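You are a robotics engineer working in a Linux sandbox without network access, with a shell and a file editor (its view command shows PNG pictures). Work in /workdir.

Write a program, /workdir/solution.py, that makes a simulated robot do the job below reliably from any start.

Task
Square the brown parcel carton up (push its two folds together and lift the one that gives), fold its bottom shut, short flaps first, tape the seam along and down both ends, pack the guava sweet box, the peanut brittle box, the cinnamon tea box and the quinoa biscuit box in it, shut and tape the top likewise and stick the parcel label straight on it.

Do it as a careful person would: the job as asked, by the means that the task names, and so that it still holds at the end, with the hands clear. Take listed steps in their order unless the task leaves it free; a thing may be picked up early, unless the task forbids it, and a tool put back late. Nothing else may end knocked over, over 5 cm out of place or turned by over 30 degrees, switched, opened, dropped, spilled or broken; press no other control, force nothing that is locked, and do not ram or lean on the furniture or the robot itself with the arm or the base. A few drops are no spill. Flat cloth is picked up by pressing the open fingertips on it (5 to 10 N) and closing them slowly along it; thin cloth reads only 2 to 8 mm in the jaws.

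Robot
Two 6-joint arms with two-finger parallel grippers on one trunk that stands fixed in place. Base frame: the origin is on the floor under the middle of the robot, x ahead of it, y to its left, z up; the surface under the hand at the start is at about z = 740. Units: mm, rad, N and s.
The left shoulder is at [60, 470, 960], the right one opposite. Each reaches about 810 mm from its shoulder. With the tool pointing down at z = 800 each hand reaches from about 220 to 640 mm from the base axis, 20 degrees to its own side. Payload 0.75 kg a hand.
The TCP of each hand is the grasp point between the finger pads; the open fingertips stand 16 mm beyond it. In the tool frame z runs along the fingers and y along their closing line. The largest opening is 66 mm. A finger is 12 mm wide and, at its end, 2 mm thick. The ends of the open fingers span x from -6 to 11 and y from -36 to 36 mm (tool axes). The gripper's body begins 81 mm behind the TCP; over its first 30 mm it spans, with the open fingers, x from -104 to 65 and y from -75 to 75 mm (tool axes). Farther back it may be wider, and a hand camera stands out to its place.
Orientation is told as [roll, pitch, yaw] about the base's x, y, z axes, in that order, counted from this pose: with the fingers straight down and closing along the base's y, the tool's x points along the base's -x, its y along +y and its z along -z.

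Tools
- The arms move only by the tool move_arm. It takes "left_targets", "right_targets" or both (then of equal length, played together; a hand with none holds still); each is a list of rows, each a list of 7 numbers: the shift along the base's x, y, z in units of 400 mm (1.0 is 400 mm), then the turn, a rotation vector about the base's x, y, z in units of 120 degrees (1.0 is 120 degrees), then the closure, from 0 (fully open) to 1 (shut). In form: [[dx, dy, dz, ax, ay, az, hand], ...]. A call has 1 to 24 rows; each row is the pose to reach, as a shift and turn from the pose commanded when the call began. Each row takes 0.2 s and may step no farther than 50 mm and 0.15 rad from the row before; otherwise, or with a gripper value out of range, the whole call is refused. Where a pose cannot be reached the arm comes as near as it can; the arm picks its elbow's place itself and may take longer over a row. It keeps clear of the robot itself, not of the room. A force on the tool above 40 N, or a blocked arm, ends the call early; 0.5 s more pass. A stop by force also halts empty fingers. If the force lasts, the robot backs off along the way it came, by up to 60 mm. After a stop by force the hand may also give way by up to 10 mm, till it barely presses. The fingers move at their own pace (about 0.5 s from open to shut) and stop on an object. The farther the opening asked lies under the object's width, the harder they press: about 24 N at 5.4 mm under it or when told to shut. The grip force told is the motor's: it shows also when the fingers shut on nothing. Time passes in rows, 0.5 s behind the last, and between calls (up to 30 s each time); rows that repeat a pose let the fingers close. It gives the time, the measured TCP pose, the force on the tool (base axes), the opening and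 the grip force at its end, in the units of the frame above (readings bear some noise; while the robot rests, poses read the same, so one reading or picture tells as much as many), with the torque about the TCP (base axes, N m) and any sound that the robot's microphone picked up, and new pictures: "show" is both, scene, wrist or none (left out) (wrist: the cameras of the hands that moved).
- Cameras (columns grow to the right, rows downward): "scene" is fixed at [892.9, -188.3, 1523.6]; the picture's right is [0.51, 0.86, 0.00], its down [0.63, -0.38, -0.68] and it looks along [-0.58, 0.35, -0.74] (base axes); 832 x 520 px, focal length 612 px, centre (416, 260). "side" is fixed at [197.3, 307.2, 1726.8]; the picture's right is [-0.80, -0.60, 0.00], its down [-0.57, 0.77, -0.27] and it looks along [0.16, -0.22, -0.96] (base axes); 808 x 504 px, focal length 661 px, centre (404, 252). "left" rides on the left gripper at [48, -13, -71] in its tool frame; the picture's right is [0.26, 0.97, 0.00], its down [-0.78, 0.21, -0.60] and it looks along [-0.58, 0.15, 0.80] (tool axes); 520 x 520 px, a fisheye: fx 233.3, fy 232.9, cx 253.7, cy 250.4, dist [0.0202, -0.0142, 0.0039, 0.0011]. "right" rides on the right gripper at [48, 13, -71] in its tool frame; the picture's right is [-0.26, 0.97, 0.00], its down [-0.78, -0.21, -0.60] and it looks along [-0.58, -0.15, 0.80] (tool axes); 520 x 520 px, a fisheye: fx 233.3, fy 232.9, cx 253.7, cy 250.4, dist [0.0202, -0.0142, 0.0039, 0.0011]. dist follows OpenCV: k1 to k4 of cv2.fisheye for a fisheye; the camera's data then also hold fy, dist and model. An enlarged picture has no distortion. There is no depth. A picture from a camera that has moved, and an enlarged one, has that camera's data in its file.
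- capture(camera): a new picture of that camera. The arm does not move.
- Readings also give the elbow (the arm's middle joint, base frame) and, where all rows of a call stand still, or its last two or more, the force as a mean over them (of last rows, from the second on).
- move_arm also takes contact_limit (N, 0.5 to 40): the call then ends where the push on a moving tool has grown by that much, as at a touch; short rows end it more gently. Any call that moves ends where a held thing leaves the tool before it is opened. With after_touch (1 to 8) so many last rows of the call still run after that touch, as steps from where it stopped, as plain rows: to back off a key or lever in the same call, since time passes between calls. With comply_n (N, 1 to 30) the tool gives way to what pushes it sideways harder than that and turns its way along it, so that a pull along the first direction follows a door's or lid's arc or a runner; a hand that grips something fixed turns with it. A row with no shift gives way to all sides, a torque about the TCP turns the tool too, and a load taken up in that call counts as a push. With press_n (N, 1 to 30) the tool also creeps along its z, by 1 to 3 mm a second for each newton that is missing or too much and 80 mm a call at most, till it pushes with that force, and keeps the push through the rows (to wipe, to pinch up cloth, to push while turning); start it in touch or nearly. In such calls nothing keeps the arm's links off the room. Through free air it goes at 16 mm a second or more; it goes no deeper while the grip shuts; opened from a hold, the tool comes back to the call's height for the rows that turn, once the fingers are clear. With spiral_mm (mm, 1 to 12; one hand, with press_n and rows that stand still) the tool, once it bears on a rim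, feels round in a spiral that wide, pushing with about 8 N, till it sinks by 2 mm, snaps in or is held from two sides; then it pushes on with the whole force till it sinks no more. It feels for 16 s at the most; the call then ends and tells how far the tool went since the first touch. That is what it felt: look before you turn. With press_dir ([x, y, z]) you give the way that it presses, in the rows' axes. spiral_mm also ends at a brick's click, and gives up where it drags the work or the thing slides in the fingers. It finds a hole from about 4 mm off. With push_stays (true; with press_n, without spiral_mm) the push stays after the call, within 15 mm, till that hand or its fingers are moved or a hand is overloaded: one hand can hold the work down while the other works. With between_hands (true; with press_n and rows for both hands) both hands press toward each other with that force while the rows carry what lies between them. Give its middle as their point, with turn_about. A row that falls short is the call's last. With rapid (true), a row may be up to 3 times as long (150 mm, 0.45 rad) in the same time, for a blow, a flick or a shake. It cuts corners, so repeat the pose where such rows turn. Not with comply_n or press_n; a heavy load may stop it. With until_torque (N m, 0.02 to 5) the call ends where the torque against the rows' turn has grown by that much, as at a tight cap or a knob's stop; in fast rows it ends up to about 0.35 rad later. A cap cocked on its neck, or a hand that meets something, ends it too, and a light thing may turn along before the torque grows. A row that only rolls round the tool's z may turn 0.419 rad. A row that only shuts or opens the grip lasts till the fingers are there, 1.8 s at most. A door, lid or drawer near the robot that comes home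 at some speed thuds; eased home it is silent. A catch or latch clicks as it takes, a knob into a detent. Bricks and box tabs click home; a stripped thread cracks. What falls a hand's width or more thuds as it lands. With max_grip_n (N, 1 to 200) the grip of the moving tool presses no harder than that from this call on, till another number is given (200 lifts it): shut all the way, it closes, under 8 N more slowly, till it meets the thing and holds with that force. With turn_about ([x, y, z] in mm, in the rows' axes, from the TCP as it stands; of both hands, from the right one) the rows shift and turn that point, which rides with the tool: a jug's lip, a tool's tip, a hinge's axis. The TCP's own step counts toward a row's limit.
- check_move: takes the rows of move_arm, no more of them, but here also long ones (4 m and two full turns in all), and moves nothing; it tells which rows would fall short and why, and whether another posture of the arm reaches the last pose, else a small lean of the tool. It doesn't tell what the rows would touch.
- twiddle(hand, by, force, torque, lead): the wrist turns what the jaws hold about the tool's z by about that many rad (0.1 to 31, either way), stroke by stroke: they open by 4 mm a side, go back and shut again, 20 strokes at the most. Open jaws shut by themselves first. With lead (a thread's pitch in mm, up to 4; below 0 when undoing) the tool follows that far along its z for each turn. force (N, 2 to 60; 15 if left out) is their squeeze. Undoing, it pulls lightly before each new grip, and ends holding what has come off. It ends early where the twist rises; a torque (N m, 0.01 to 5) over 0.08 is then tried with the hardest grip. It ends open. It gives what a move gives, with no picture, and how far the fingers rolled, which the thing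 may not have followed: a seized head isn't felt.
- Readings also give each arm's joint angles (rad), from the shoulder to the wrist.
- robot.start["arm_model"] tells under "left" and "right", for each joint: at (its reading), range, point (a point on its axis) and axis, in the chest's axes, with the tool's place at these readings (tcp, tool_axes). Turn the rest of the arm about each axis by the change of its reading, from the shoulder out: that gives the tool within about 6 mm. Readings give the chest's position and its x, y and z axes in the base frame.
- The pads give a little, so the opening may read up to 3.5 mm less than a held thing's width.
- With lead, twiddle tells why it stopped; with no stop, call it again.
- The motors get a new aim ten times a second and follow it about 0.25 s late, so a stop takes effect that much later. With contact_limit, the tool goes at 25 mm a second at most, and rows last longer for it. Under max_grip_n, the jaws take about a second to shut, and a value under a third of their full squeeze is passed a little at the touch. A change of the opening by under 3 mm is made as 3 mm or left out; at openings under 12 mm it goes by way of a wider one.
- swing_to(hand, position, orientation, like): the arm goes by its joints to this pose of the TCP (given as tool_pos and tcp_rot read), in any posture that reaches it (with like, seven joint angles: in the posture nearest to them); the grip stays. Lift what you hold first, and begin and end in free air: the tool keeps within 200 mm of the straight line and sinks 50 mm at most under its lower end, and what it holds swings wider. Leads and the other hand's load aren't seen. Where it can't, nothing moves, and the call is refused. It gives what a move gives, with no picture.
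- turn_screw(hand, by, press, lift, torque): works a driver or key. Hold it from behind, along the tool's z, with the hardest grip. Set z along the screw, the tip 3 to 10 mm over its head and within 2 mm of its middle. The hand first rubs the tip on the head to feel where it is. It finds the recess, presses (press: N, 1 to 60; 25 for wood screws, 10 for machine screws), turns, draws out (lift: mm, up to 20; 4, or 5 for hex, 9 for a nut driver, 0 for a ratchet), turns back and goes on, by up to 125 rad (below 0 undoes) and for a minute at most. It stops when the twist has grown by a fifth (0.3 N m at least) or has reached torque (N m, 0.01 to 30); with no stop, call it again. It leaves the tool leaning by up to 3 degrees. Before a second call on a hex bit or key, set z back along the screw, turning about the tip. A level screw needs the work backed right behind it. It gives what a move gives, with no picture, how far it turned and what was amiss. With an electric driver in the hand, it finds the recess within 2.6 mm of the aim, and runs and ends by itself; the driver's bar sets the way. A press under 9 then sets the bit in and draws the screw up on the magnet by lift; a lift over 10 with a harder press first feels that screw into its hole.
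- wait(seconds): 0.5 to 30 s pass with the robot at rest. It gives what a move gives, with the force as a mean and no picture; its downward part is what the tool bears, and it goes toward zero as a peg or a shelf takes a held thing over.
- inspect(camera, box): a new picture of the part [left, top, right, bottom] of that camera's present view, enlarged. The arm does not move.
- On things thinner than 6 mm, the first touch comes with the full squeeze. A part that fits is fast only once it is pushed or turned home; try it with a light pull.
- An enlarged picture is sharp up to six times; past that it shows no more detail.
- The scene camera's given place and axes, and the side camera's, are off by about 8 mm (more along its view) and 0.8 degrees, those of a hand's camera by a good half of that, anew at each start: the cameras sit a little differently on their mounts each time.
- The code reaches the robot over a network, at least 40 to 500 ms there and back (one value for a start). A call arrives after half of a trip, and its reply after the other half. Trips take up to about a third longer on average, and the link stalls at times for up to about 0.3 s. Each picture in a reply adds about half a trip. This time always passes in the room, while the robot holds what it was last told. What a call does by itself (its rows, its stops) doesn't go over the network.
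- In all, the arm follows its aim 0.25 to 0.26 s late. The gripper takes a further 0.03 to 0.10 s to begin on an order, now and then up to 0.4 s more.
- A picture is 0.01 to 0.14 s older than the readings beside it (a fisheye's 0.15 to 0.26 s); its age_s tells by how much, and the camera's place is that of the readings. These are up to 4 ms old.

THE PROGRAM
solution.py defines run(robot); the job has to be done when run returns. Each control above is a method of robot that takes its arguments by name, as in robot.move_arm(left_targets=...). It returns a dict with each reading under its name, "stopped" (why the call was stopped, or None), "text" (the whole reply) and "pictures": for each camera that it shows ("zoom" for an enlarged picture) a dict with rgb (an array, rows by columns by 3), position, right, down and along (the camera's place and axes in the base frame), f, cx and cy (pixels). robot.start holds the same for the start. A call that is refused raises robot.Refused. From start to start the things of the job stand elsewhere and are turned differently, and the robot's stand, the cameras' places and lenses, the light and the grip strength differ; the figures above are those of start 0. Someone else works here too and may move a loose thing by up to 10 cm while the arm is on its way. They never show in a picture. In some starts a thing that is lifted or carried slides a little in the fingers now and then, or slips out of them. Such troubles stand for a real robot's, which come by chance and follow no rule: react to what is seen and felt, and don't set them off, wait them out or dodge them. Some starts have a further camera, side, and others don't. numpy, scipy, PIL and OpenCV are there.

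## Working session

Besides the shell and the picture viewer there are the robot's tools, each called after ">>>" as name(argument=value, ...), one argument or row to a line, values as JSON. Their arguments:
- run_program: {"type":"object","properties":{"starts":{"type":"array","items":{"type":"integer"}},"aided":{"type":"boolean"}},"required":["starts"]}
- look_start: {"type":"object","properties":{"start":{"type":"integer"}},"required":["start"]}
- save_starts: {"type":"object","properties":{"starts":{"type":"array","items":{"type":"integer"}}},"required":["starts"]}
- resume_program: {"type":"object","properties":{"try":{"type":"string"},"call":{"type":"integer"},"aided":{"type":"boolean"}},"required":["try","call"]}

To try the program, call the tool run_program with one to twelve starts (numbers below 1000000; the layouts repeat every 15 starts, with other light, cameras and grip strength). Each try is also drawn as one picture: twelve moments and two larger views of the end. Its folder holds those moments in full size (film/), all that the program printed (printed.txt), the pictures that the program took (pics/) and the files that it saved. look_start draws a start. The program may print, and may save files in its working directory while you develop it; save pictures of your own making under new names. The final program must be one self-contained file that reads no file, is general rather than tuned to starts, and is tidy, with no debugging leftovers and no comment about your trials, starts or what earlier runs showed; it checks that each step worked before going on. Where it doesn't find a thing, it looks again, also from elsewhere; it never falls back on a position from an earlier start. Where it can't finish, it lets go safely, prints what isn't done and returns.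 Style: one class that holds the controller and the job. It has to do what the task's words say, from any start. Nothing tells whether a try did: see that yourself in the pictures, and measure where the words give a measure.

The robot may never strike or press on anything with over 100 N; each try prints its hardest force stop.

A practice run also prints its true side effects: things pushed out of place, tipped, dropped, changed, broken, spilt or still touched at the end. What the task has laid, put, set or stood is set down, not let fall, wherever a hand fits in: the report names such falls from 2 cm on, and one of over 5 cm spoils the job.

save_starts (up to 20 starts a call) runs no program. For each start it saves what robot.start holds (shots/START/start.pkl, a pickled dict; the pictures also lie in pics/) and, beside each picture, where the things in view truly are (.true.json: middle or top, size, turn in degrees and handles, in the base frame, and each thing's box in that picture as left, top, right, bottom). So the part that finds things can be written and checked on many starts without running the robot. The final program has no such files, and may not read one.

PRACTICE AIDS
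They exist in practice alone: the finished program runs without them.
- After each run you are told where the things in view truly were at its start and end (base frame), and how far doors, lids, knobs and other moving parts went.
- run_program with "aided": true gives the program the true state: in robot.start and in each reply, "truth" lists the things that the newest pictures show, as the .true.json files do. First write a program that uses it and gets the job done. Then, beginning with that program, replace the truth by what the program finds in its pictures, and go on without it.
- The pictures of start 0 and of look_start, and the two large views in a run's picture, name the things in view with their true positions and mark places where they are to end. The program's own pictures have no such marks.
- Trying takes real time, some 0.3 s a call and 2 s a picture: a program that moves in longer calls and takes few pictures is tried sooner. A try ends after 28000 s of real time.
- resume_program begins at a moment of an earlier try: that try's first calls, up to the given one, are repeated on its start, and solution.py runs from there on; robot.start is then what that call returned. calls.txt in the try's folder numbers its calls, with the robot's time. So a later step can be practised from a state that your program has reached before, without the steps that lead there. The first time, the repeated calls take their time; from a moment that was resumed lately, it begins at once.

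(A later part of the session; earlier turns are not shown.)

>>> resume_program(
  try="077_start37",
  call=373,
  aided=true,
)

```text
start 37: the program ran to its end; ended at 1296 s after 305 calls; force stops 0; side effects: parcel brittle was dropped, not set down; peanut brittle box was let fall 20 cm into its place; picture: runs/078_start37/film.png
truly, at the start (base frame, mm): brown parcel carton middle [376.0, 266.0, 742.0], turned -52.0 degrees; guava sweet box middle [370.0, -262.0, 768.0], turned 72.0 degrees; brown parcel carton inside top [340.0, 238.0, 818.0], turned -52.0 degrees; peanut brittle box middle [404.0, -156.0, 766.0], turned 72.0 degrees; cinnamon tea box middle [288.0, -236.0, 769.0], turned 72.0 degrees; quinoa biscuit box middle [322.0, -130.0, 767.0], turned 72.0 degrees; parcel label middle [526.0, -71.0, 815.0], turned -81.0 degrees; brown parcel carton left wall middle [354.0, 293.0, 748.0], turned to 2.0 degrees (shut 90.0, open 0.0); brown parcel carton left bottom flap middle [287.0, 241.0, 748.0], turned to 0.0 degrees (shut 90.0, open 0.0); brown parcel carton front bottom flap middle [306.0, 211.0, 742.0], turned to 0.0 degrees (shut 90.0, open 0.0); brown parcel carton left top flap middle [420.0, 346.0, 748.0], turned to 0.0 degrees (shut 90.0, open 0.0); brown parcel carton front top flap middle [445.0, 321.0, 742.0], turned to 0.0 degrees (shut 90.0, open 0.0); brown parcel carton back wall middle [468.0, 148.0, 751.0], turned to 178.0 degrees (shut 90.0, open 0.0); brown parcel carton back bottom flap middle [399.0, 93.0, 751.0], turned to 0.0 degrees (shut 90.0, open 0.0); brown parcel carton back top flap middle [538.0, 203.0, 751.0], turned to 0.0 degrees (shut 90.0, open 0.0); goods board middle [346.0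, -196.0, 744.0], turned 72.0 degrees
truly, at the end (base frame, mm): brown parcel carton middle [515.0, 310.0, 792.0], turned -100.0 degrees; guava sweet box middle [490.0, 346.0, 766.0], turned 75.0 degrees; brown parcel carton inside top [440.0, 323.0, 748.0], turned -100.0 degrees; peanut brittle box middle [445.0, 253.0, 785.0], turned -99.0 degrees; cinnamon tea box middle [404.0, 375.0, 767.0], turned 82.0 degrees; quinoa biscuit box middle [385.0, 297.0, 765.0], turned -102.0 degrees; parcel label middle [526.0, -71.0, 815.0], turned -81.0 degrees; brown parcel carton back top flap middle [363.0, 334.0, 881.0], turned to -1.5 degrees (shut 90.0, open 0.0); brown parcel carton right top flap middle [419.0, 212.0, 877.0], turned to 0.0 degrees (shut 90.0, open 0.0); brown parcel carton front top flap middle [516.0, 309.0, 881.0], turned to -1.5 degrees (shut 90.0, open 0.0); brown parcel carton left top flap middle [459.0, 432.0, 877.0], turned to -0.2 degrees (shut 90.0, open 0.0); brown parcel carton back wall middle [364.0, 334.0, 792.0], turned to 91.4 degrees (shut 90.0, open 0.0); brown parcel carton right wall middle [419.0, 212.0, 792.0], turned to 88.6 degrees (shut 90.0, open 0.0); brown parcel carton left wall middle [459.0, 432.0, 792.0], turned to 88.6 degrees (shut 90.0, open 0.0); brown parcel carton back bottom flap middle [401.0, 327.0, 742.0], turned to 90.1 degrees (shut 90.0, open 0.0); brown parcel carton right bottom flap middle [425.0, 249.0, 745.0], turned to 89.8 degrees (shut 90.0, open 0.0)
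truly, parts that move: brown parcel carton left wall turns from 90 (shut) to 0 (open) degrees: 2 at the start, 2 to 135 on the way, 88.6 at the end; brown parcel carton left bottom flap turns from 90 (shut) to 0 (open) degrees: 0 at the start, 0 to 141.5 on the way, 89.8 at the end; brown parcel carton front bottom flap turns from 90 (shut) to 0 (open) degrees: 0 at the start, -0.8 to 90.3 on the way, 90.1 at the end; brown parcel carton left top flap turns from 90 (shut) to 0 (open) degrees: 0 at the start, -0.5 to 0 on the way, -0.2 at the end; brown parcel carton front top flap turns from 90 (shut) to 0 (open) degrees: 0 at the start, -4.6 to 3.1 on the way, -1.5 at the end; brown parcel carton back wall turns from 90 (shut) to 0 (open) degrees: 178 at the start, 45 to 178 on the way, 91.4 at the end; brown parcel carton back bottom flap turns from 90 (shut) to 0 (open) degrees: 0 at the start, -5.6 to 90.3 on the way, 90.1 at the end; brown parcel carton back top flap turns from 90 (shut) to 0 (open) degrees: 0 at the start, -2 to 2.7 on the way, -1.5 at the end
 678 END stage 15 t=1296
```

```bash
cd /workdir && cut -c1-250 runs/078_start37/log.txt | grep -v "loca\|conf"; grep -n "in the carton\|parcel brittle" -r runs/078_start37/*.txt | head
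```

```text
resume /workdir/runs/077_start37/s11_373.ck
 373 == 11 pack the guava sweet box t=857/0
 421 top carton [426.2 329.5 -13.8] tip [ 24.4  40.5 238.2] lag [-0.7  0.8 -1.9] rail [ 64.8  23.3 343.3] [-80.   22.9 280.1] box (array([ 22.7,  49.3, 241. ]), np.float64(-0.2)) w 49.6
 424 wp1 carton [426.2 329.4 -13.8] tip [ 24.7  39.6 175.5] lag [-0.5 -0.1  0.4] rail [ 64.6  23.8 281. ] [-79.8  21.1 216.8] box (array([ 22.9,  48.4, 178. ]), np.float64(0.8)) w 49.6
 427 wp2 carton [426.2 329.4 -13.8] tip [ 39.9  37.8 143.4] lag [-0.3 -2.1  0.3] rail [ 79.7  21.1 248.8] [-64.7  19.7 184.6] box (array([ 38. ,  45.9, 146. ]), np.float64(-0.2)) w 49.6
 430 wp3 carton [426.2 329.4 -13.8] tip [ 40.1  38.1 120.8] lag [-0.2 -1.7  0.7] rail [ 79.3  21.4 226.4] [-64.8  20.  161.5] box (array([ 38.7,  47.2, 124. ]), np.float64(-0.2)) w 49.6
 433 wp4 carton [419.2 336.8  -9.6] tip [39.6 31.  90.6] lag [-0.6 -0.4  0.5] rail [ 77.9  12.3 196.2] [-66.1  20.2 131.7] box (array([38.8, 39.2, 94. ]), np.float64(-3.4)) w 49.6
 436 wp5 carton [418.  337.5  -9.3] tip [39.9 28.4 57.4] lag [-1.7 -2.2  0.3] rail [ 78.    9.5 163. ] [-65.9  18.6  98.4] box (array([38.7, 36.2, 61. ]), np.float64(-3.7)) w 49.6
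 439 wp6 carton [420.1 337.5  -9.8] tip [43.7 27.8 45.4] lag [-0.6 -2.6  0.3] rail [ 82.1   8.5 150.9] [-61.9  16.8  86.5] box (array([42.4, 36.2, 49. ]), np.float64(-3.2)) w 49.6
 442 wp7 carton [421.  337.5  -9.8] tip [43.7 28.  34.7] lag [-0.7 -2.3  0.6] rail [ 82.3   8.6 140.1] [-61.9  17.2  76. ] box (array([42.5, 36.3, 38. ]), np.float64(-4.2)) w 49.6
 445 rel carton [421.2 337.2 -10.1] tip [43.3 28.4 34.6] lag [-0.6 -2.2  0.5] rail [ 82.    9.6 140.1] [-62.2  16.9  75.9] box (array([44.7, 33.1, 26. ]), np.float64(-0.9)) w 57.4
 448 up30 carton [422.  336.9  -9.7] tip [45.2 29.1 67. ] lag [ 1.7 -1.4  2.8] rail [ 82.5   9.4 172.8] [-60.9  19.  107.2] box (array([45. , 33.2, 26. ]), np.float64(-1.3)) w 57.4
 451 out carton [422.  337.   -9.8] tip [ 34.5  29.2 243.2] lag [ 1.  -1.9  3.1] rail [ 72.    9.9 349. ] [-71.5  18.8 283.6] box (array([45. , 33.1, 26. ]), np.float64(-1.2)) w 57.4
 452   inside guava  True 0.13 [ 9.4  4.3 -2.4]
 452 == 12 pack the peanut brittle box t=965/106
 491 top carton [422.  337.1  -9.8] tip [ 22.5 -38.1 234.7] lag [-2.1  0.  -1.6] rail [-82.3 -21.6 276.1] [ 62.1 -21.  340.1] box (array([ 20.8, -44.2, 239. ]), np.float64(-0.2)) w 44.4
 494 wp1 carton [422.  337.1  -9.7] tip [ 25.7 -36.2 171.6] lag [1.2 2.  0.3] rail [-79.  -19.4 213.1] [ 65.6 -18.8 276.9] box (array([ 23.4, -41.7, 176. ]), np.float64(-0.3)) w 44.4
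 497 wp2 carton [422.  337.1  -9.7] tip [ 40.6 -38.7 139.4] lag [ 1.1 -0.5  0.1] rail [-64.1 -21.8 180.9] [ 80.5 -21.  244.6] box (array([ 39. , -44.1, 144. ]), np.float64(-0.3)) w 44.4
 500 wp3 carton [422.  337.1  -9.7] tip [ 41.  -37.2 116.8] lag [1.5 1.  0.5] rail [-63.8 -20.3 158.1] [ 80.7 -19.7 222.2] box (array([ 38.9, -43.1, 121. ]), np.float64(-0.3)) w 44.4
 503 wp4 carton [415.5 335.5 -12.2] tip [ 38.1 -31.6  86.7] lag [1.9 2.4 0.4] rail [-67.5 -19.5 127.6] [ 76.5 -12.7 192.3] box (array([ 36.3, -37.7,  91. ]), np.float64(2.2)) w 44.4
 506 wp5 carton [415.4 335.5 -12.2] tip [ 40.2 -35.4  55.5] lag [ 3.8 -1.4  2.1] rail [-65.7 -22.6  95.6] [ 77.9 -16.3 161.3] box (array([ 39. , -40.1,  59. ]), np.float64(9.2)) w 44.4
 509 wp6 carton [417.6 334.6 -11.3] tip [ 41.6 -36.7  45.4] lag [ 3.2 -2.7  4. ] rail [-63.8 -21.8  85.9] [ 80.2 -18.3 151. ] box (array([ 40.3, -41.5,  49. ]), np.float64(16.3)) w 44.4
 512 wp7 carton [418.5 334.  -11.1] tip [ 45.4 -36.5  37.4] lag [ 6.8 -2.7  7. ] rail [-60.6 -22.3  76.7] [ 82.6 -17.1 143.3] box (array([ 41.2, -40.8,  47. ]), np.float64(13.1)) w 45.2
 515 rel carton [418.5 334.  -11.1] tip [ 44.4 -35.8  34.2] lag [ 5.9 -2.   3.7] rail [-61.3 -21.1  74. ] [ 82.2 -16.9 140. ] box (array([ 41.2, -40.8,  44. ]), np.float64(13.1)) w 49.6
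 518 up30 carton [418.5 334.  -11.1] tip [ 41.5 -34.4  60.9] lag [ 3.2 -0.8  0.6] rail [-63.8 -20.5 102. ] [ 80.4 -15.5 166.3] box (array([ 37.8, -39.4,  71. ]), np.float64(13.1)) w 49.3
 521 out carton [418.5 334.  -11.1] tip [ 29.4 -33.1 236.9] lag [1.1 0.9 0.6] rail [-75.8 -18.5 278.2] [ 68.6 -14.9 342.3] box (array([ 25.5, -38.8, 247. ]), np.float64(13.1)) w 49.3
 528   inside peanut True 0.03 [ 33.3  18.3 181.5]
 528 == 13 pack the cinnamon tea box t=1080/216
 577 top carton [426.  329.5 -13.9] tip [-24.6  39.7 241.4] lag [-1.2 -0.3 -0.5] rail [ 80.2  22.6 282.5] [-64.1  22.5 346.9] box (array([-24.3,  48.1, 244. ]), np.float64(-0.1)) w 49.0
 580 wp1 carton [426.  329.5 -13.9] tip [-23.3  40.5 177.9] lag [0.1 0.5 1. ] rail [ 81.6  24.2 219.2] [-62.9  23.  283.2] box (array([-22.4,  48.6, 181. ]), np.float64(-0.1)) w 49.0
 583 wp2 carton [426.  329.5 -13.9] tip [-37.4  40.3 147. ] lag [1.1 0.3 2. ] rail [ 67.6  24.1 188. ] [-76.7  22.6 252.4] box (array([-36.7,  48.1, 150. ]), np.float64(-0.1)) w 49.0
 586 wp3 carton [426.  329.5 -13.9] tip [-36.4  40.1 123.3] lag [1.9 0.2 1.4] rail [ 68.4  23.9 164.9] [-76.2  22.5 228.6] box (array([-35.7,  48.4, 126. ]), np.float64(0.9)) w 49.0
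 589 wp4 carton [428.6 328.9 -13.7] tip [-30.1  38.7  93.5] lag [-0.1 -1.3  1.6] rail [ 74.9  22.  134.4] [-69.2  21.4 199.1] box (array([-28.7,  47.7,  96. ]), np.float64(-0.3)) w 49.0
 592 wp5 carton [430.6 327.9 -13.4] tip [-32.3  40.1  59. ] lag [-0.5 -0.5  0.1] rail [ 72.5  23.  100.3] [-71.9  22.8 164.4] box (array([-31.6,  48. ,  62. ]), np.float64(0.4)) w 49.0
 595 wp6 carton [429.5 328.1 -13.1] tip [-35.3  40.8  46.9] lag [ 0.3 -0.2 -0. ] rail [69.4 23.2 88.3] [-75.1  23.7 152.2] box (array([-34.6,  49.4,  50. ]), np.float64(0.1)) w 49.0
 598 wp7 carton [431.7 329.5 -14.6] tip [-38.9  37.7  36. ] lag [ 0.4 -0.3  0.1] rail [66.2 22.9 77.4] [-78.2  19.6 141.3] box (array([-37.6,  46.5,  39. ]), np.float64(1.6)) w 49.0
 601 rel carton [431.7 329.5 -14.6] tip [-39.4  38.9  35.3] lag [-0.1  0.8 -0.7] rail [65.7 23.6 76.3] [-78.6  20.6 140.7] box (array([-41.7,  46.5,  32. ]), np.float64(1.6)) w 57.1
 604 up30 carton [431.7 329.5 -14.6] tip [-37.6  38.1  66.3] lag [ 1.7 -0.   0.4] rail [ 67.5  22.9 107.7] [-77.   19.9 171.7] box (array([-45.8,  46.4,  27. ]), np.float64(2.6)) w 57.1
 607 out carton [431.9 329.5 -14.6] tip [-29.6  38.2 241.8] lag [-0.  -0.1 -0.1] rail [ 75.5  22.3 282.9] [-68.8  20.4 347.3] box (array([-45.1,  46.7,  27. ]), np.float64(2.6)) w 57.1
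 608   inside cinnam True 0.30 [-4.8  1.6 -1.8]
 608 == 14 pack the quinoa biscuit box t=1194/328
 647 top carton [431.9 329.5 -14.6] tip [-22.1 -37.5 237.8] lag [-0.1  1.6  0.6] rail [-62.1 -20.7 343.1] [ 82.4 -19.7 279.3] box (array([-20.5, -44. , 242. ]), np.float64(0.6)) w 43.8
 650 wp1 carton [431.9 329.5 -14.6] tip [-24.7 -39.3 172.2] lag [-2.5 -0.2 -0. ] rail [-64.1 -21.9 277.7] [ 80.2 -21.9 213.2] box (array([-23.2, -45.8, 176. ]), np.float64(0.6)) w 43.8
 653 wp2 carton [431.9 329.5 -14.6] tip [-39.3 -38.7 139. ] lag [-2.1  0.4 -1.3] rail [-78.7 -21.6 244.5] [ 65.6 -21.5 180. ] box (array([-37.7, -45.4, 144. ]), np.float64(-0.4)) w 43.8
 656 wp3 carton [431.9 329.5 -14.6] tip [-38.3 -39.  116.5] lag [-1.1  0.1 -0.8] rail [-77.5 -21.7 222.1] [ 66.6 -22.1 157.4] box (array([-36.7, -45.2, 121. ]), np.float64(-0.4)) w 43.8
 659 wp4 carton [435.  328.4 -14.4] tip [-30.  -39.8  87. ] lag [-0.4 -1.1 -0.3] rail [-69.1 -22.4 192.5] [ 75.  -23.2 127.9] box (array([-28.5, -46. ,  91. ]), np.float64(-0.6)) w 43.8
 662 wp5 carton [440.1 321.8 -10.5] tip [-39.9 -31.5  53.5] lag [-1.4 -0.6 -0.8] rail [-77.1 -11.5 159.2] [ 66.3 -22.6  93.8] box (array([-38.7, -38.5,  58. ]), np.float64(-4.5)) w 43.8
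 665 wp6 carton [440.  322.  -10.3] tip [-43.7 -31.4  40.7] lag [-0.3 -0.6 -1.6] rail [-81.3 -11.2 146.3] [ 62.3 -22.3  81.3] box (array([-41.8, -38.1,  45. ]), np.float64(-4.7)) w 43.8
 668 wp7 carton [440.  322.  -10.3] tip [-45.2 -31.1  30.3] lag [-0.8 -0.5 -0.9] rail [-82.8 -11.  136. ] [ 60.8 -22.1  71. ] box (array([-44. , -37.5,  35. ]), np.float64(-4.7)) w 43.8
 671 rel carton [440.  322.  -10.3] tip [-45.3 -31.5  30.1] lag [-1.  -0.8 -1.1] rail [-82.9 -11.1 135.7] [ 60.7 -22.6  70.8] box (array([-46.5, -34.9,  29. ]), np.float64(-2.7)) w 52.2
 674 up30 carton [439.3 322.  -10.4] tip [-43.3 -32.5  60. ] lag [ 0.3 -1.8 -1.3] rail [-81.  -12.  165.5] [ 62.6 -22.8 100.6] box (array([-48.9, -34.4,  25. ]), np.float64(-1.6)) w 51.9
 677 out carton [439.3 322.  -10.4] tip [-33.5 -32.5 236.5] lag [ 0.1 -1.2 -0.8] rail [-71.7 -11.7 341.8] [ 72.3 -23.5 277.7] box (array([-48.9, -34.4,  25. ]), np.float64(-1.6)) w 51.9
 678   inside quinoa True 0.46 [ -4.7  -3.8 177.5]
 678 END stage 15 t=1296
```

```bash
cd /workdir && grep -n "slipped\|shifted\|missed" runs/07[3-7]_*/log.txt | cut -c1-260; grep -n "held thing" runs/07[3-7]_*/log.txt | cut -c1-200
```

```text
runs/075_start16/log.txt:89: 435 TROUBLE the gun has slipped from the left hand [('tape', 1339), ('put_back', 1589), ('travel', 655)]
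runs/075_start16/log.txt:106: 497 TROUBLE the gun has slipped from the left hand [('tape', 1339), ('put_back', 1589), ('travel', 655)]
runs/075_start22/log.txt:84: 406 TROUBLE the guava sweet box has slipped from the left hand [('<lambda>', 1645), ('pack', 1460), ('carry', 1438)]
runs/075_start22/log.txt:104: 515 TROUBLE the quinoa biscuit box has slipped from the right hand [('<lambda>', 1645), ('pack', 1457), ('hand_over', 1481)]
runs/075_start22/log.txt:130: 686 TROUBLE the gun has slipped from the left hand [('tape', 1339), ('put_back', 1589), ('travel', 655)]
runs/077_start30/log.txt:80: 384 TROUBLE the peanut brittle box has slipped from the right hand [('<lambda>', 1751), ('pack', 1549), ('hand_over', 1571)]
runs/077_start31/log.txt:43: 224 TROUBLE the gun has slipped from the left hand [('tape', 1400), ('take_gun', 1365), ('move', 490)]
runs/077_start33/log.txt:127: 680 TROUBLE the gun has slipped from the left hand [('tape', 1405), ('put_back', 1692), ('travel', 684)]
runs/077_start33/log.txt:154: 741 TROUBLE the tape gun has shifted in the hand [('tape', 1402), ('see_gun', 89), ('see_gun', 1388)]
runs/077_start35/log.txt:108: 534 TROUBLE the cinnamon tea box has slipped from the right hand [('<lambda>', 1751), ('pack', 1549), ('hand_over', 1571)]
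runs/077_start35/log.txt:147: 734 TROUBLE the gun has slipped from the left hand [('tape', 1400), ('take_gun', 1365), ('move', 490)]
runs/077_start40/log.txt:118: 589 TROUBLE the quinoa biscuit box has slipped from the left hand [('<lambda>', 1751), ('pack', 1552), ('carry', 1507)]
runs/077_start40/log.txt:123: 606 TROUBLE the quinoa biscuit box has slipped from the left hand [('<lambda>', 1751), ('pack', 1552), ('carry', 1506)]
runs/077_start40/log.txt:165: 827 TROUBLE the gun has slipped from the left hand [('tape', 1405), ('put_back', 1692), ('travel', 684)]
runs/074_start13/log.txt:102: 540 !! stopped in row 9 (left hand): the held thing left the tool; the commanded pose is now the measured one
runs/074_start13/log.txt:103: 540 TROUBLE a move was cut short (stopped in row 9 (left hand): the held thing left the tool; the commanded pose is now the measured one) [('<lambda>', 1566), ('crease_sh
runs/075_start16/log.txt:88: 435 !! stopped in row 19 (left hand): the held thing left the tool; the commanded pose is now the measured one
runs/075_start16/log.txt:105: 497 !! stopped in row 10 (left hand): the held thing left the tool; the commanded pose is now the measured one
runs/075_start22/log.txt:83: 406 !! stopped in row 5 (left hand): the held thing left the tool; the commanded pose is now the measured one
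runs/075_start22/log.txt:103: 515 !! stopped in row 5 (right hand): the held thing left the tool; the commanded pose is now the measured one
runs/075_start22/log.txt:129: 686 !! stopped in row 15 (left hand): the held thing left the tool; the commanded pose is now the measured one
runs/075_start25/log.txt:85: 481 !! stopped in row 9 (left hand): the held thing left the tool; the commanded pose is now the measured one
runs/077_start30/log.txt:79: 383 !! stopped in row 4 (right hand): the held thing left the tool; the commanded pose is now the measured one
runs/077_start30/log.txt:113: 572 !! stopped in row 9 (left hand): the held thing left the tool; the commanded pose is now the measured one
runs/077_start31/log.txt:41: 222 !! stopped in row 8 (left hand): the held thing left the tool; the commanded pose is now the measured one
runs/077_start31/log.txt:42: 223 !! stopped in row 1 (left hand): the held thing left the tool; the commanded pose is now the measured one
runs/077_start32/log.txt:99: 535 !! stopped in row 9 (left hand): the held thing left the tool; the commanded pose is now the measured one
runs/077_start33/log.txt:126: 679 !! stopped in row 6 (left hand): the held thing left the tool; the commanded pose is now the measured one
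runs/077_start35/log.txt:107: 533 !! stopped in row 5 (right hand): the held thing left the tool; the commanded pose is now the measured one
runs/077_start35/log.txt:146: 733 !! stopped in row 7 (left hand): the held thing left the tool; the commanded pose is now the measured one
runs/077_start40/log.txt:117: 588 !! stopped in row 6 (left hand): the held thing left the tool; the commanded pose is now the measured one
runs/077_start40/log.txt:122: 605 !! stopped in row 4 (left hand): the held thing left the tool; the commanded pose is now the measured one
runs/077_start40/log.txt:164: 826 !! stopped in row 18 (left hand): the held thing left the tool; the commanded pose is now the measured one
```

```bash
cd /workdir && cat runs/077_start33/log.txt | cut -c1-230 | sed -n 1,200p | grep -v "err \[ *-\?[0-2]\.[0-9]\? *-\?[0-2]\.[0-9]\? *-\?[0-2]\.[0-9]\?\]"
```

```text
   0 == 0 find the things t=0/0
  30   surv gun 0 [487.  559.5  13.5] moved [47.  59.5 13.5] err  q92 s97 
  30   surv label 0 [620.8 -72.  -26.4] moved [180.8 -72.  -26.4] err [2.8 3.  0.6] q81 s78 
  30 == 1 square the carton t=40/129
  34   slide [478.8 175.2 -11.5] [460. 220. -15.]
  45   folds [467.2 231.5 -16.6] 2 ((-30, -90), (0, 90)) rooms 20 29
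  50   conf carton 0 [464.5 231.5 -21.6] moved [-2.8  0.  -5. ] err [-1.6  1.8 -4.7] q57 s99 wall 2/2 b:0,-0,?,? t:0,-0,0,0
  70 == 2 stand it bottom up t=166/256
  78   conf carton 0 [453.4 198.  -20.8] moved [-3.   7.  -4.1] err [-1.1  8.6 -3.7] q62 s98 wall 85/85 b:0,-0,0,0 t:?,-0,?,0
  90   loca carton 1 [420.8 259.2 -12.6] moved [ 5.8  1.2 -0.6] err [ 4.5  2.3 -0.2] q67 s97 wall 84/84 b:0,-0,0,0 t:?,-0,1,?
  90 == 3 fold the bottom's short flaps t=212/296
  94   loca carton 0 [419.8 258.5 -12.4] moved [-1.  -0.8  0.2] err [3.5 1.5 0.1] q66 s97 wall 84/84 b:0,-0,0,0 t:?,-0,1,?
 108 == 4 crease the bottom's left flap t=260/338
 119 == 5 crease the bottom's right flap t=284/361
 131 == 6 fold the bottom's long flaps t=313/383
 191 == 7 tape the bottom t=439/505
 195   loca carton 1 [416.2 259.  -12.6] moved [0.  1.2 0.1] err [1.2 3.  0.3] q72 s98 wall 88/88 b:89,89,49,53 t:?,-0,-1,?
 207   hold [-0.5  3.2 52.8  0.5] 22947 handle [-6.4  1.4  0.7] centre [0.6 0.8 0.5]
 213   hold [-0.8  3.2 52.6  0. ] 23068 handle [-6.4  1.4  1.4] centre [0.  1.5 0.8]
 215 wall [415.5 257.3 -12.5] wall ?/88 b:90,90,90,90 t:?,-0,-0,?  l [  5.7 299.7   2.2] r [ -5.9 -54.4   8.4]
 215     [490. 238. 917.] [341. 277. 917.] [341. 277. 816.] handle [-7.4  2.4  0.4] centre [0.6 1.5 1.5]
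 217 wall [414.5 257.  -12.6] wall ?/88 b:90,90,90,90 t:?,-0,-0,?  l [  4.7 298.   52.8] r [ -4.9 -53.8   8.5]
 217     [489. 237. 918.] [340. 276. 917.] [340. 277. 816.] handle [-7.6  3.4  0.3] centre [0.7 1.3 1. ]
 227   hold [ 1.   2.6 52.2 -1.8] 17071 handle [-6.3 -1.6  1.4] centre [ 0.4 -0.2  1.3]
 255   tape False 32 28 24 21 15 9 4 0 7 16 21 26 32 37 39 41 41 40 36 31 21
 255   tape True 78 75 73 69
 257   tape True 98 98 98 93 95 94 96 94 95 95 94 93 93 91 90 88 87 84 82 81 77
 257   tape True 85 82 88 88
 257 == 8 put the tape gun back t=610/671
 260 == 9 lay it on its side t=617/676
 281 == 10 stand it upright t=671/721
 290   conf carton 0 [388.5 269.2  -5.8] moved [-5.  -7.2 -5.2] err [-5.4 -5.1 -5.1] q68 s95 wall ?/88 b:?,90,90,90 t:-1,2,-1,1
 296 !! stopped in row 1 (left hand): the force on the tool passed its limit at 40 N (the readings are from after the stop); the commanded pose is now the measured one
 296 TROUBLE a move was cut short (stopped in row 1 (left hand): the force on the tool passed its limit at 40 N (the readings are from after the stop); the commanded pose is now the measured one) [('<lambda>', 1750), ('stand_up', 
 300 !! stopped in row 7 (left hand): the force on the tool passed its limit at 42 N (the readings are from after the stop); the commanded pose is now the measured one
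 300 TROUBLE a move was cut short (stopped in row 7 (left hand): the force on the tool passed its limit at 42 N (the readings are from after the stop); the commanded pose is now the measured one) [('withdraw', 1713), ('play_all', 
 306   loca carton 1 [398.2 371.8 -25. ] moved [  4.8  95.2 -24.5] err [-0.8  0.9 -0. ] q71 s98 wall 88/88 b:?,90,?,90 t:-1,-1,0,-1
 306 == 11 pack the guava sweet box t=727/772
 326   conf guava  0 [ 401.5 -145.8  -87. ] moved [ 0.5  1.  -0.2] err [0.5 1.2 1. ] q88 s95 
 344   loca guava  0 [393.  85.  69.] moved [ 8. -5. -1.] err [ 8. -2. -1.] q51 s77 
 347 TROUBLE the guava sweet box seems to have moved [('<lambda>', 1751), ('pack', 1552), ('carry', 1499)]
 356   loca guava  0 [388.2  86.8  67.9] moved [ 2.8  0.  -1.8] err [ 3.2 -0.2 -2.1] q55 s76 
 359   conf guava  0 [385.5  86.5  70. ] moved [-2.8 -0.2  2.1] err [ 0.5 -0.5  0. ] q81 s96 
 369   inside guava  True 0.14 [ 6.7  1.5 -1.5]
 369 == 12 pack the peanut brittle box t=870/940
 398   loca peanut 0 [390.5  86.   72.5] moved [ 5.5 -4.   2.5] err [ 5.5 -2.   2.5] q52 s68 
 411   inside peanut True 0.13 [  7.9  -0.4 180.2]
 411 == 13 pack the cinnamon tea box t=977/1069
 450   loca cinnam 0 [389.2  93.8  71.9] moved [4.2 3.8 1.9] err [ 3.2 -1.2  1.9] q61 s76 
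 453   conf cinnam 0 [471.2  49.8  78.6] moved [ 82.  -44.    6.8] err [ 3.2 -4.2  5.6] q53 s69 
 453 TROUBLE the cinnamon tea box seems to have moved [('<lambda>', 1751), ('pack', 1552), ('carry', 1499)]
 462   loca cinnam 0 [471.   53.5  72.8] moved [-0.2  3.8 -5.9] err [ 3.  -0.5 -0.2] q62 s76 
 476   inside cinnam True 0.30 [-10.4  -1.8 178.6]
 476 == 14 pack the quinoa biscuit box t=1132/1219
 515   loca quinoa 0 [389.   90.   72.2] moved [4.  0.  2.2] err [ 3.  -1.   2.2] q58 s73 
 528   inside quinoa True 0.45 [ -1.4  -2.7 184. ]
 528 == 15 fold the top's short flaps t=1259/1342
 557 == 16 crease the top's left flap t=1336/1412
 568 == 17 crease the top's right flap t=1360/1434
 580 == 18 fold the top's long flaps t=1389/1461
 585   loca carton 0 [410.2 264.  -15.1] moved [ 1.2  3.  -0.1] err [ 1.4  3.  -0. ] q69 s91 wall 88/88 b:?,90,?,90 t:71,73,-1,-1
 630   loca carton 3 [409.8 262.  -14.9] moved [-0.5 -2.   0.2] err [ 0.6 -0.   0. ] q62 s96 wall 88/88 b:?,90,?,90 t:89,89,53,49
 630 == 19 tape the top t=1493/1602
 634   loca carton 1 [409.2 262.5 -14.9] moved [-0.5  0.5  0. ] err [0.1 0.5 0. ] q67 s96 wall 88/88 b:?,90,?,90 t:89,89,53,49
 645   hold [ 4.2  3.2 50.   0. ] 21007 handle [-4.3  0.2 -2.3] centre [ 1.9  0.8 -0.9]
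 651   hold [ 2.5  4.5 49.5  0. ] 23654 handle [-6.6  1.3  0.2] centre [0.1 1.9 0.3]
 653 wall [409. 262. -15.] wall ?/88 b:?,90,90,90 t:90,90,90,90  l [  1.  297.1  -1.6] r [ -4.  -53.6   8.9]
 653     [334. 279. 843.] [484. 245. 843.] [334. 279. 742.] [484. 245. 742.] handle [-6.1  2.8  0.1] centre [0.4 1.1 0.2]
 655 wall [409. 262. -15.] wall ?/88 b:?,?,90,90 t:90,90,90,90  l [  1.5 293.9  49.9] r [ -4.1 -53.6   8.9]
 655     [334. 279. 843.] [484. 245. 843.] [334. 279. 742.] [484. 245. 742.] handle [-6.7  4.8  0.5] centre [ 1.4  0.1 -0.1]
 665   hold [ 0.2  5.2 50.  -2.5] 17140 handle [-7.8 -1.5  3.1] centre [-0.9 -0.2  2.9]
 679 !! stopped in row 6 (left hand): the held thing left the tool; the commanded pose is now the measured one
 680 TROUBLE the gun has slipped from the left hand [('tape', 1405), ('put_back', 1692), ('travel', 684)]
 686 TROUBLE a move was cut short (out of reach) [('tape', 1398), ('taped', 1324), ('locate', 927)]
 694   tape False 3 33 56 50 47 42 37 32 25 17 10 1 7 14 11 5 3 1 1 1 7
 694   tape True 99 85 91 94
 696   tape False 0 62 89 94 100 102 103 100 102 105 105 104 98 99 96 94 96 94 93 91 93
 696   tape True 86 89 85 81
 699   loca gun 0 [517.5 483.6 -37.5] moved [  69.  -119.2  -51. ] err [-60.6   2.9 -25.5] q49 s78 
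 702   conf gun 0 [569.  447.6 -11.4] moved [ 51.5 -36.   26.1] err [ -9.1 -30.1   0.6] q79 s80 
 702 TROUBLE the gun seems to have moved [('tape', 1400), ('take_gun', 1356), ('confirm', 946)]
 707   loca carton 0 [409.5 265.5 -15.5] moved [-1.5  1.  -0.9] err [ 0.5  2.  -1. ] q68 s98 wall 88/88 b:?,?,90,90 t:90,90,90,90
 709   tape False 3 51 99 99 103 100 89 79 70 71 76 80 65 50 27 9 8 22 12 5 11
 709   tape True 87 84 93 98
 711   tape False 0 55 91 98 98 102 101 99 102 104 104 99 97 95 96 97 94 95 96 94 95
 711   tape True 88 87 85 86
 714   loca gun 0 [565.5 435.6 -13.4] moved [ -3.5 -12.   -2. ] err [-14.6 -31.5  -0.4] q80 s86 
 717   conf gun 0 [572.  429.1 -13.8] moved [ 6.5 -6.5 -0.4] err [ -7.  -31.5   0.2] q77 s88 
 718 !! stopped in row 12 (left hand): the force on the tool passed its limit at 40 N (the readings are from after the stop); the commanded pose is now the measured one
 718 TROUBLE a move was cut short (stopped in row 12 (left hand): the force on the tool passed its limit at 40 N (the readings are from after the stop); the commanded pose is now the measured one) [('tape', 1400), ('take_gun', 135
 725   loca carton 0 [409.2 267.  -15.5] moved [-0.2  1.5  0. ] err [ 0.2  3.5 -1. ] q69 s98 wall 88/88 b:?,?,90,90 t:90,90,90,90
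 727   tape False 7 66 98 99 98 97 91 83 86 92 97 86 73 58 36 14 10 19 7 7 14
 727   tape True 92 77 76 79
 729   tape False 1 83 97 102 103 105 100 101 104 103 102 99 96 94 97 97 95 93 92 93 94
 729   tape True 92 91 88 87
 732   loca gun 0 [566.3 429.6 -13.8] moved [ 0.8 -6.  -0.4] err [-14.8 -31.    0.2] q77 s86 
 735   conf gun 0 [570.8 429.1 -13.4] moved [ 4.5 -0.5  0.4] err [-10.3 -31.5   0.6] q83 s93 
 741   hold [-84.5  -2.   77.1  -1. ] 5392 handle [-4.3  0.9 -0.7] centre [ 3.1  2.1 -0.6]
 741 TROUBLE the tape gun has shifted in the hand [('tape', 1402), ('see_gun', 89), ('see_gun', 1388)]
 752   loca carton 0 [409.  266.5 -15. ] moved [-0.2 -0.5  0.5] err [ 0.   3.  -0.5] q70 s98 wall 88/88 b:?,?,90,90 t:90,90,90,90
 754   tape False 6 60 96 99 96 94 96 88 90 94 94 87 74 64 41 14 11 16 3 3 10
 754   tape True 91 91 89 97
 756   tape False 1 78 95 102 101 104 98 102 106 105 105 98 90 95 97 96 94 95 95 94 98
 756   tape True 92 89 89 88
 768   hold [ 0.  -1.2 40.  -0.2] 24355 handle [-5.5  0.4 -2.5] centre [ 1.7  1.  -0.2]
 774   hold [ 0.  -1.1 39.5 -0.6] 25705 handle [-5.1  2.  -1.5] centre [ 1.8  2.3 -1.1]
 776 wall [409.  263.5 -14.5] wall ?/88 b:?,?,90,90 t:90,90,90,90  l [ 11.9 303.1   1.9] r [ -7.3 -50.8   9. ]
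 776     [334. 280. 843.] [484. 247. 843.] [334. 280. 742.] [484. 247. 742.] handle [-5.   1.8 -0.7] centre [ 2.6  1.7 -0.9]
 778 wall [409.  263.5 -14.5] wall ?/88 b:?,?,90,90 t:90,90,90,90  l [ 11.9 301.   52.4] r [ -7.4 -50.6   9. ]
 778     [334. 280. 843.] [484. 247. 843.] [334. 280. 742.] [484. 247. 742.] handle [-4.4  2.8 -1.3] centre [ 2.6  0.8 -0.8]
 784 TROUBLE a move was cut short (out of reach) [('tape', 1404), ('tape_right', 1447), ('travel', 684)]
 801   tape False 5 41 95 96 99 96 85 73 61 60 62 67 54 38 21 3 11 26 16 3 5
 801   tape True 95 95 99 93
 803   tape False 0 44 90 97 101 103 99 101 102 103 106 102 98 96 96 96 93 93 92 94 95
 803   tape True 88 85 89 85
 806   loca gun 0 [486.8 558.   17. ] moved [ 0.8 -1.2  3.5] err [0.5 1.5 0. ] q91 s94 
 815   hold [ 2.2  3.4 50.2  0. ] 22279 handle [-5.3 -0.  -1.2] centre [ 1.4  1.4 -0.5]
 821   hold [ 0.5  4.4 49.8  0. ] 23547 handle [-7.1  1.9  0.6] centre [0.5 1.9 0.7]
 823 wall [409.  263.5 -14.5] wall ?/88 b:?,?,90,90 t:90,90,90,90  l [  6.2 298.4   0.9] r [ -5.7 -55.1   9. ]
 823     [334. 280. 843.] [484. 247. 843.] [334. 280. 742.] [484. 247. 742.] handle [-6.7  2.4  0.9] centre [-0.3  1.7  0.8]
 825 wall [409.  263.1 -14.7] wall ?/88 b:?,?,90,90 t:90,90,90,90  l [  5.6 297.6  52. ] r [ -5.7 -54.5   9. ]
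 825     [334. 280. 843.] [484. 246. 843.] [334. 280. 742.] [484. 246. 742.] handle [-7.4  4.1  0.4] centre [0.5 0.8 0.4]
 835   hold [ 0.5  4.2 50.5 -2. ] 17649 handle [-7.1 -1.8  2.5] centre [-0.1 -1.1  1.6]
 859   loca carton 0 [409.8 267.  -15. ] moved [0.8 2.5 0.2] err [ 0.7  3.  -0.2] q70 s98 wall 88/88 b:?,?,90,90 t:90,90,90,90
 861   tape False 3 56 97 101 98 94 80 69 59 57 65 59 48 29 13 3 16 28 8 2 9
 861   tape True 93 90 94 102
 863   tape False 2 83 90 93 100 102 103 101 100 103 104 102 97 96 95 96 94 96 94 93 94
 863   tape True 87 92 89 88
 869   conf gun 0 [493.5 559.8  17. ] moved [ 0.  -0.5  0.1] err [-0.7  0.3  0. ] q92 s97 
 875   hold [ 2.   4.  49.9 -0.1] 20769 handle [-6.   1.2 -0.7] centre [1.1 1.3 0. ]
 881   hold [ 1.2  4.1 49.9 -0.1] 23839 handle [-7.3  2.2 -0.6] centre [0.4 1.5 0.1]
 883 wall [409.1 263.5 -14.6] wall ?/88 b:?,?,90,90 t:90,90,90,90  l [  4.1 298.5   1. ] r [ -2.4 -53.    9. ]
 883     [334. 280. 843.] [484. 247. 843.] [334. 280. 742.] [484. 247. 742.] handle [-6.8  2.4 -0.2] centre [-0.1  1.5  0.2]
 885 wall [409.2 263.1 -14.8] wall ?/88 b:?,?,90,90 t:90,90,90,90  l [  4.3 295.6  55. ] r [ -2.6 -52.6   9. ]
 885     [334. 280. 843.] [484. 246. 843.] [334. 280. 742.] [484. 246. 742.] handle [-5.4  3.4 -0.6] centre [1.7 2.1 0.1]
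 895   hold [ 1.2  3.1 50.6 -2.6] 17077 handle [-5.7 -2.1  1.8] centre [ 1.2 -1.1  1.2]
 921   tape False 7 54 95 99 99 98 85 71 61 52 53 56 50 32 17 1 13 24 21 5 7
 921   tape True 95 97 98 95
 923   tape False 1 81 92 97 99 103 102 103 103 104 104 101 98 99 95 96 95 95 93 92 94
```

```bash
cd /workdir && ls runs/077_start33 | grep -v "view\|find\|\.ck" ; sed -n 668,684p runs/077_start33/calls.txt | cut -c1-260; grep -n "^67[0-9] \|^68[0-2] " runs/077_start33/moves.txt | cut -c1-200; grep -n "^82[0-9] " runs/077_start40/moves.txt | cut -c1-200
```

```text
calls.txt
film
film.png
jl.pkl
log.txt
moves.txt
pics
printed.txt
solution.py
668 1588.0 s move_arm
669 1589.0 s move_arm
670 1590.9 s move_arm
671 1592.8 s move_arm
672 1594.7 s move_arm
673 1596.4 s move_arm
674 1597.9 s move_arm
675 1602.1 s move_arm
676 1605.1 s move_arm
677 1608.2 s move_arm
678 1610.5 s move_arm
679 1613.2 s move_arm
680 1614.1 s move_arm
681 1617.0 s move_arm
682 1620.5 s move_arm
683 1621.4 s swing_to
684 1625.3 s move_arm
524:670 tape_right 1457 heard: snap, rip | l [  -5.8 -205.3  112.1] lag [ 2.2  6.5 -4.4] F [ 0.7 -5.8 -8.1] w 22.4 
525:671 tape_right 1457 | l [  -6.2 -203.6  124.6] lag [ 1.7  4.9 -3.9] F [ 2.3 -6.4 -7.9] w 22.4 
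526:672 tape_right 1457 heard: rip | l [  -5.3 -203.7  136.2] lag [ 2.6  5.9 -4.3] F [ 1.3 -5.9 -8.2] w 22.4 
527:673 tape_right 1457 heard: rip | l [  -5.5 -203.2  145.9] lag [ 2.4  5.1 -4.6] F [ 1.3 -5.7 -8. ] w 22.4 
528:674 tape_right 1457 | l [  -5.8 -202.6  153.9] lag [ 2.1  6.2 -3.6] F [ 0.4 -5.6 -7.9] w 22.4 
529:675 tape_right 1458 | l [   3.  -184.8  198.4] lag [ 0.3  0.5 -4.8] F [ 6.  -5.2 -4.2] w 21.8 
530:676 tape_right 1459 heard: snap | l [  1.8  38.8 235.6] lag [-0.9  1.2 -4.2] F [ 5.5 -0.1 -2.4] w 21.8 
531:677 tape_right 1459 | l [  1.5 268.3 244.9] lag [-1.3  1.9 -1.6] F [-4.2 -4.  -5.7] w 21.8 
532:678 lift_off 1411 | r [ -62.  -113.1   56.8] lag [ 1.6 -0.5 -2.1] F [-0.8 10.5 -2.4] w 19.8 
533:679 travel 684 heard: thud 680 lose 1686 | l [-46.3 340.1 152. ] lag [0.8 1.1 5.1] F [-1.5 -2.  -2.5] w 0.0 
535:681 withdraw 1713 | r [-57.5 -71.5  13.1] lag [0.5 3.5 8.9] F [ -1.2 -19.6  24.7] w 17.2 
536:682 withdraw 1713 | r [-69.  -92.1  37.9] lag [  4.   -2.  -13.9] F [-0.6 11.3 -3.4] w 19.8 
645:820 tape_right 1457 | l [  -5.7 -199.4  153.6] lag [-1.1 -0.4 -0.7] F [ 1.8 -8.3 -7.7] w 22.7 
646:821 tape_right 1458 | l [   5.7 -184.9  196.9] lag [-0.  -0.5 -2.6] F [ 5.7 -7.9 -2.7] w 21.6 
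647:822 tape_right 1459 heard: snap | l [  6.8  37.4 237.3] lag [0.9 0.4 1. ] F [ 5.4 -2.4 -2.1] w 21.6 
648:823 tape_right 1459 | l [  5.  265.6 244.3] lag [-1.   0.5  1.2] F [-3.7 -3.  -6.4] w 21.6 
649:824 lift_off 1411 | r [ -64.5 -112.7   56.2] lag [ 1.7 -0.4 -2.7] F [-0.1  9.1 -2.1] w 19.9 
650:825 travel 684 | l [-44.9 474.8 116.5] lag [-0.1 -1.2  0.4] F [ 0.4 -0.1 -1.1] w 21.6 
651:826 travel 684 heard: thud 827 lose 1686 | l [ 53.9 338.5 105.7] lag [2.6 2.7 6.4] F [ 0.8  1.  -1. ] w 0.0 
653:828 withdraw 1713 | r [-57.2 -72.1  10.9] lag [0.7 2.9 6.7] F [-2.4 -8.  21.8] w 18.2 
654:829 withdraw 1713 | r [-69.2 -92.7  36.9] lag [  3.7  -2.5 -14.8] F [ 0.9 11.3 -3.1] w 19.9 
```

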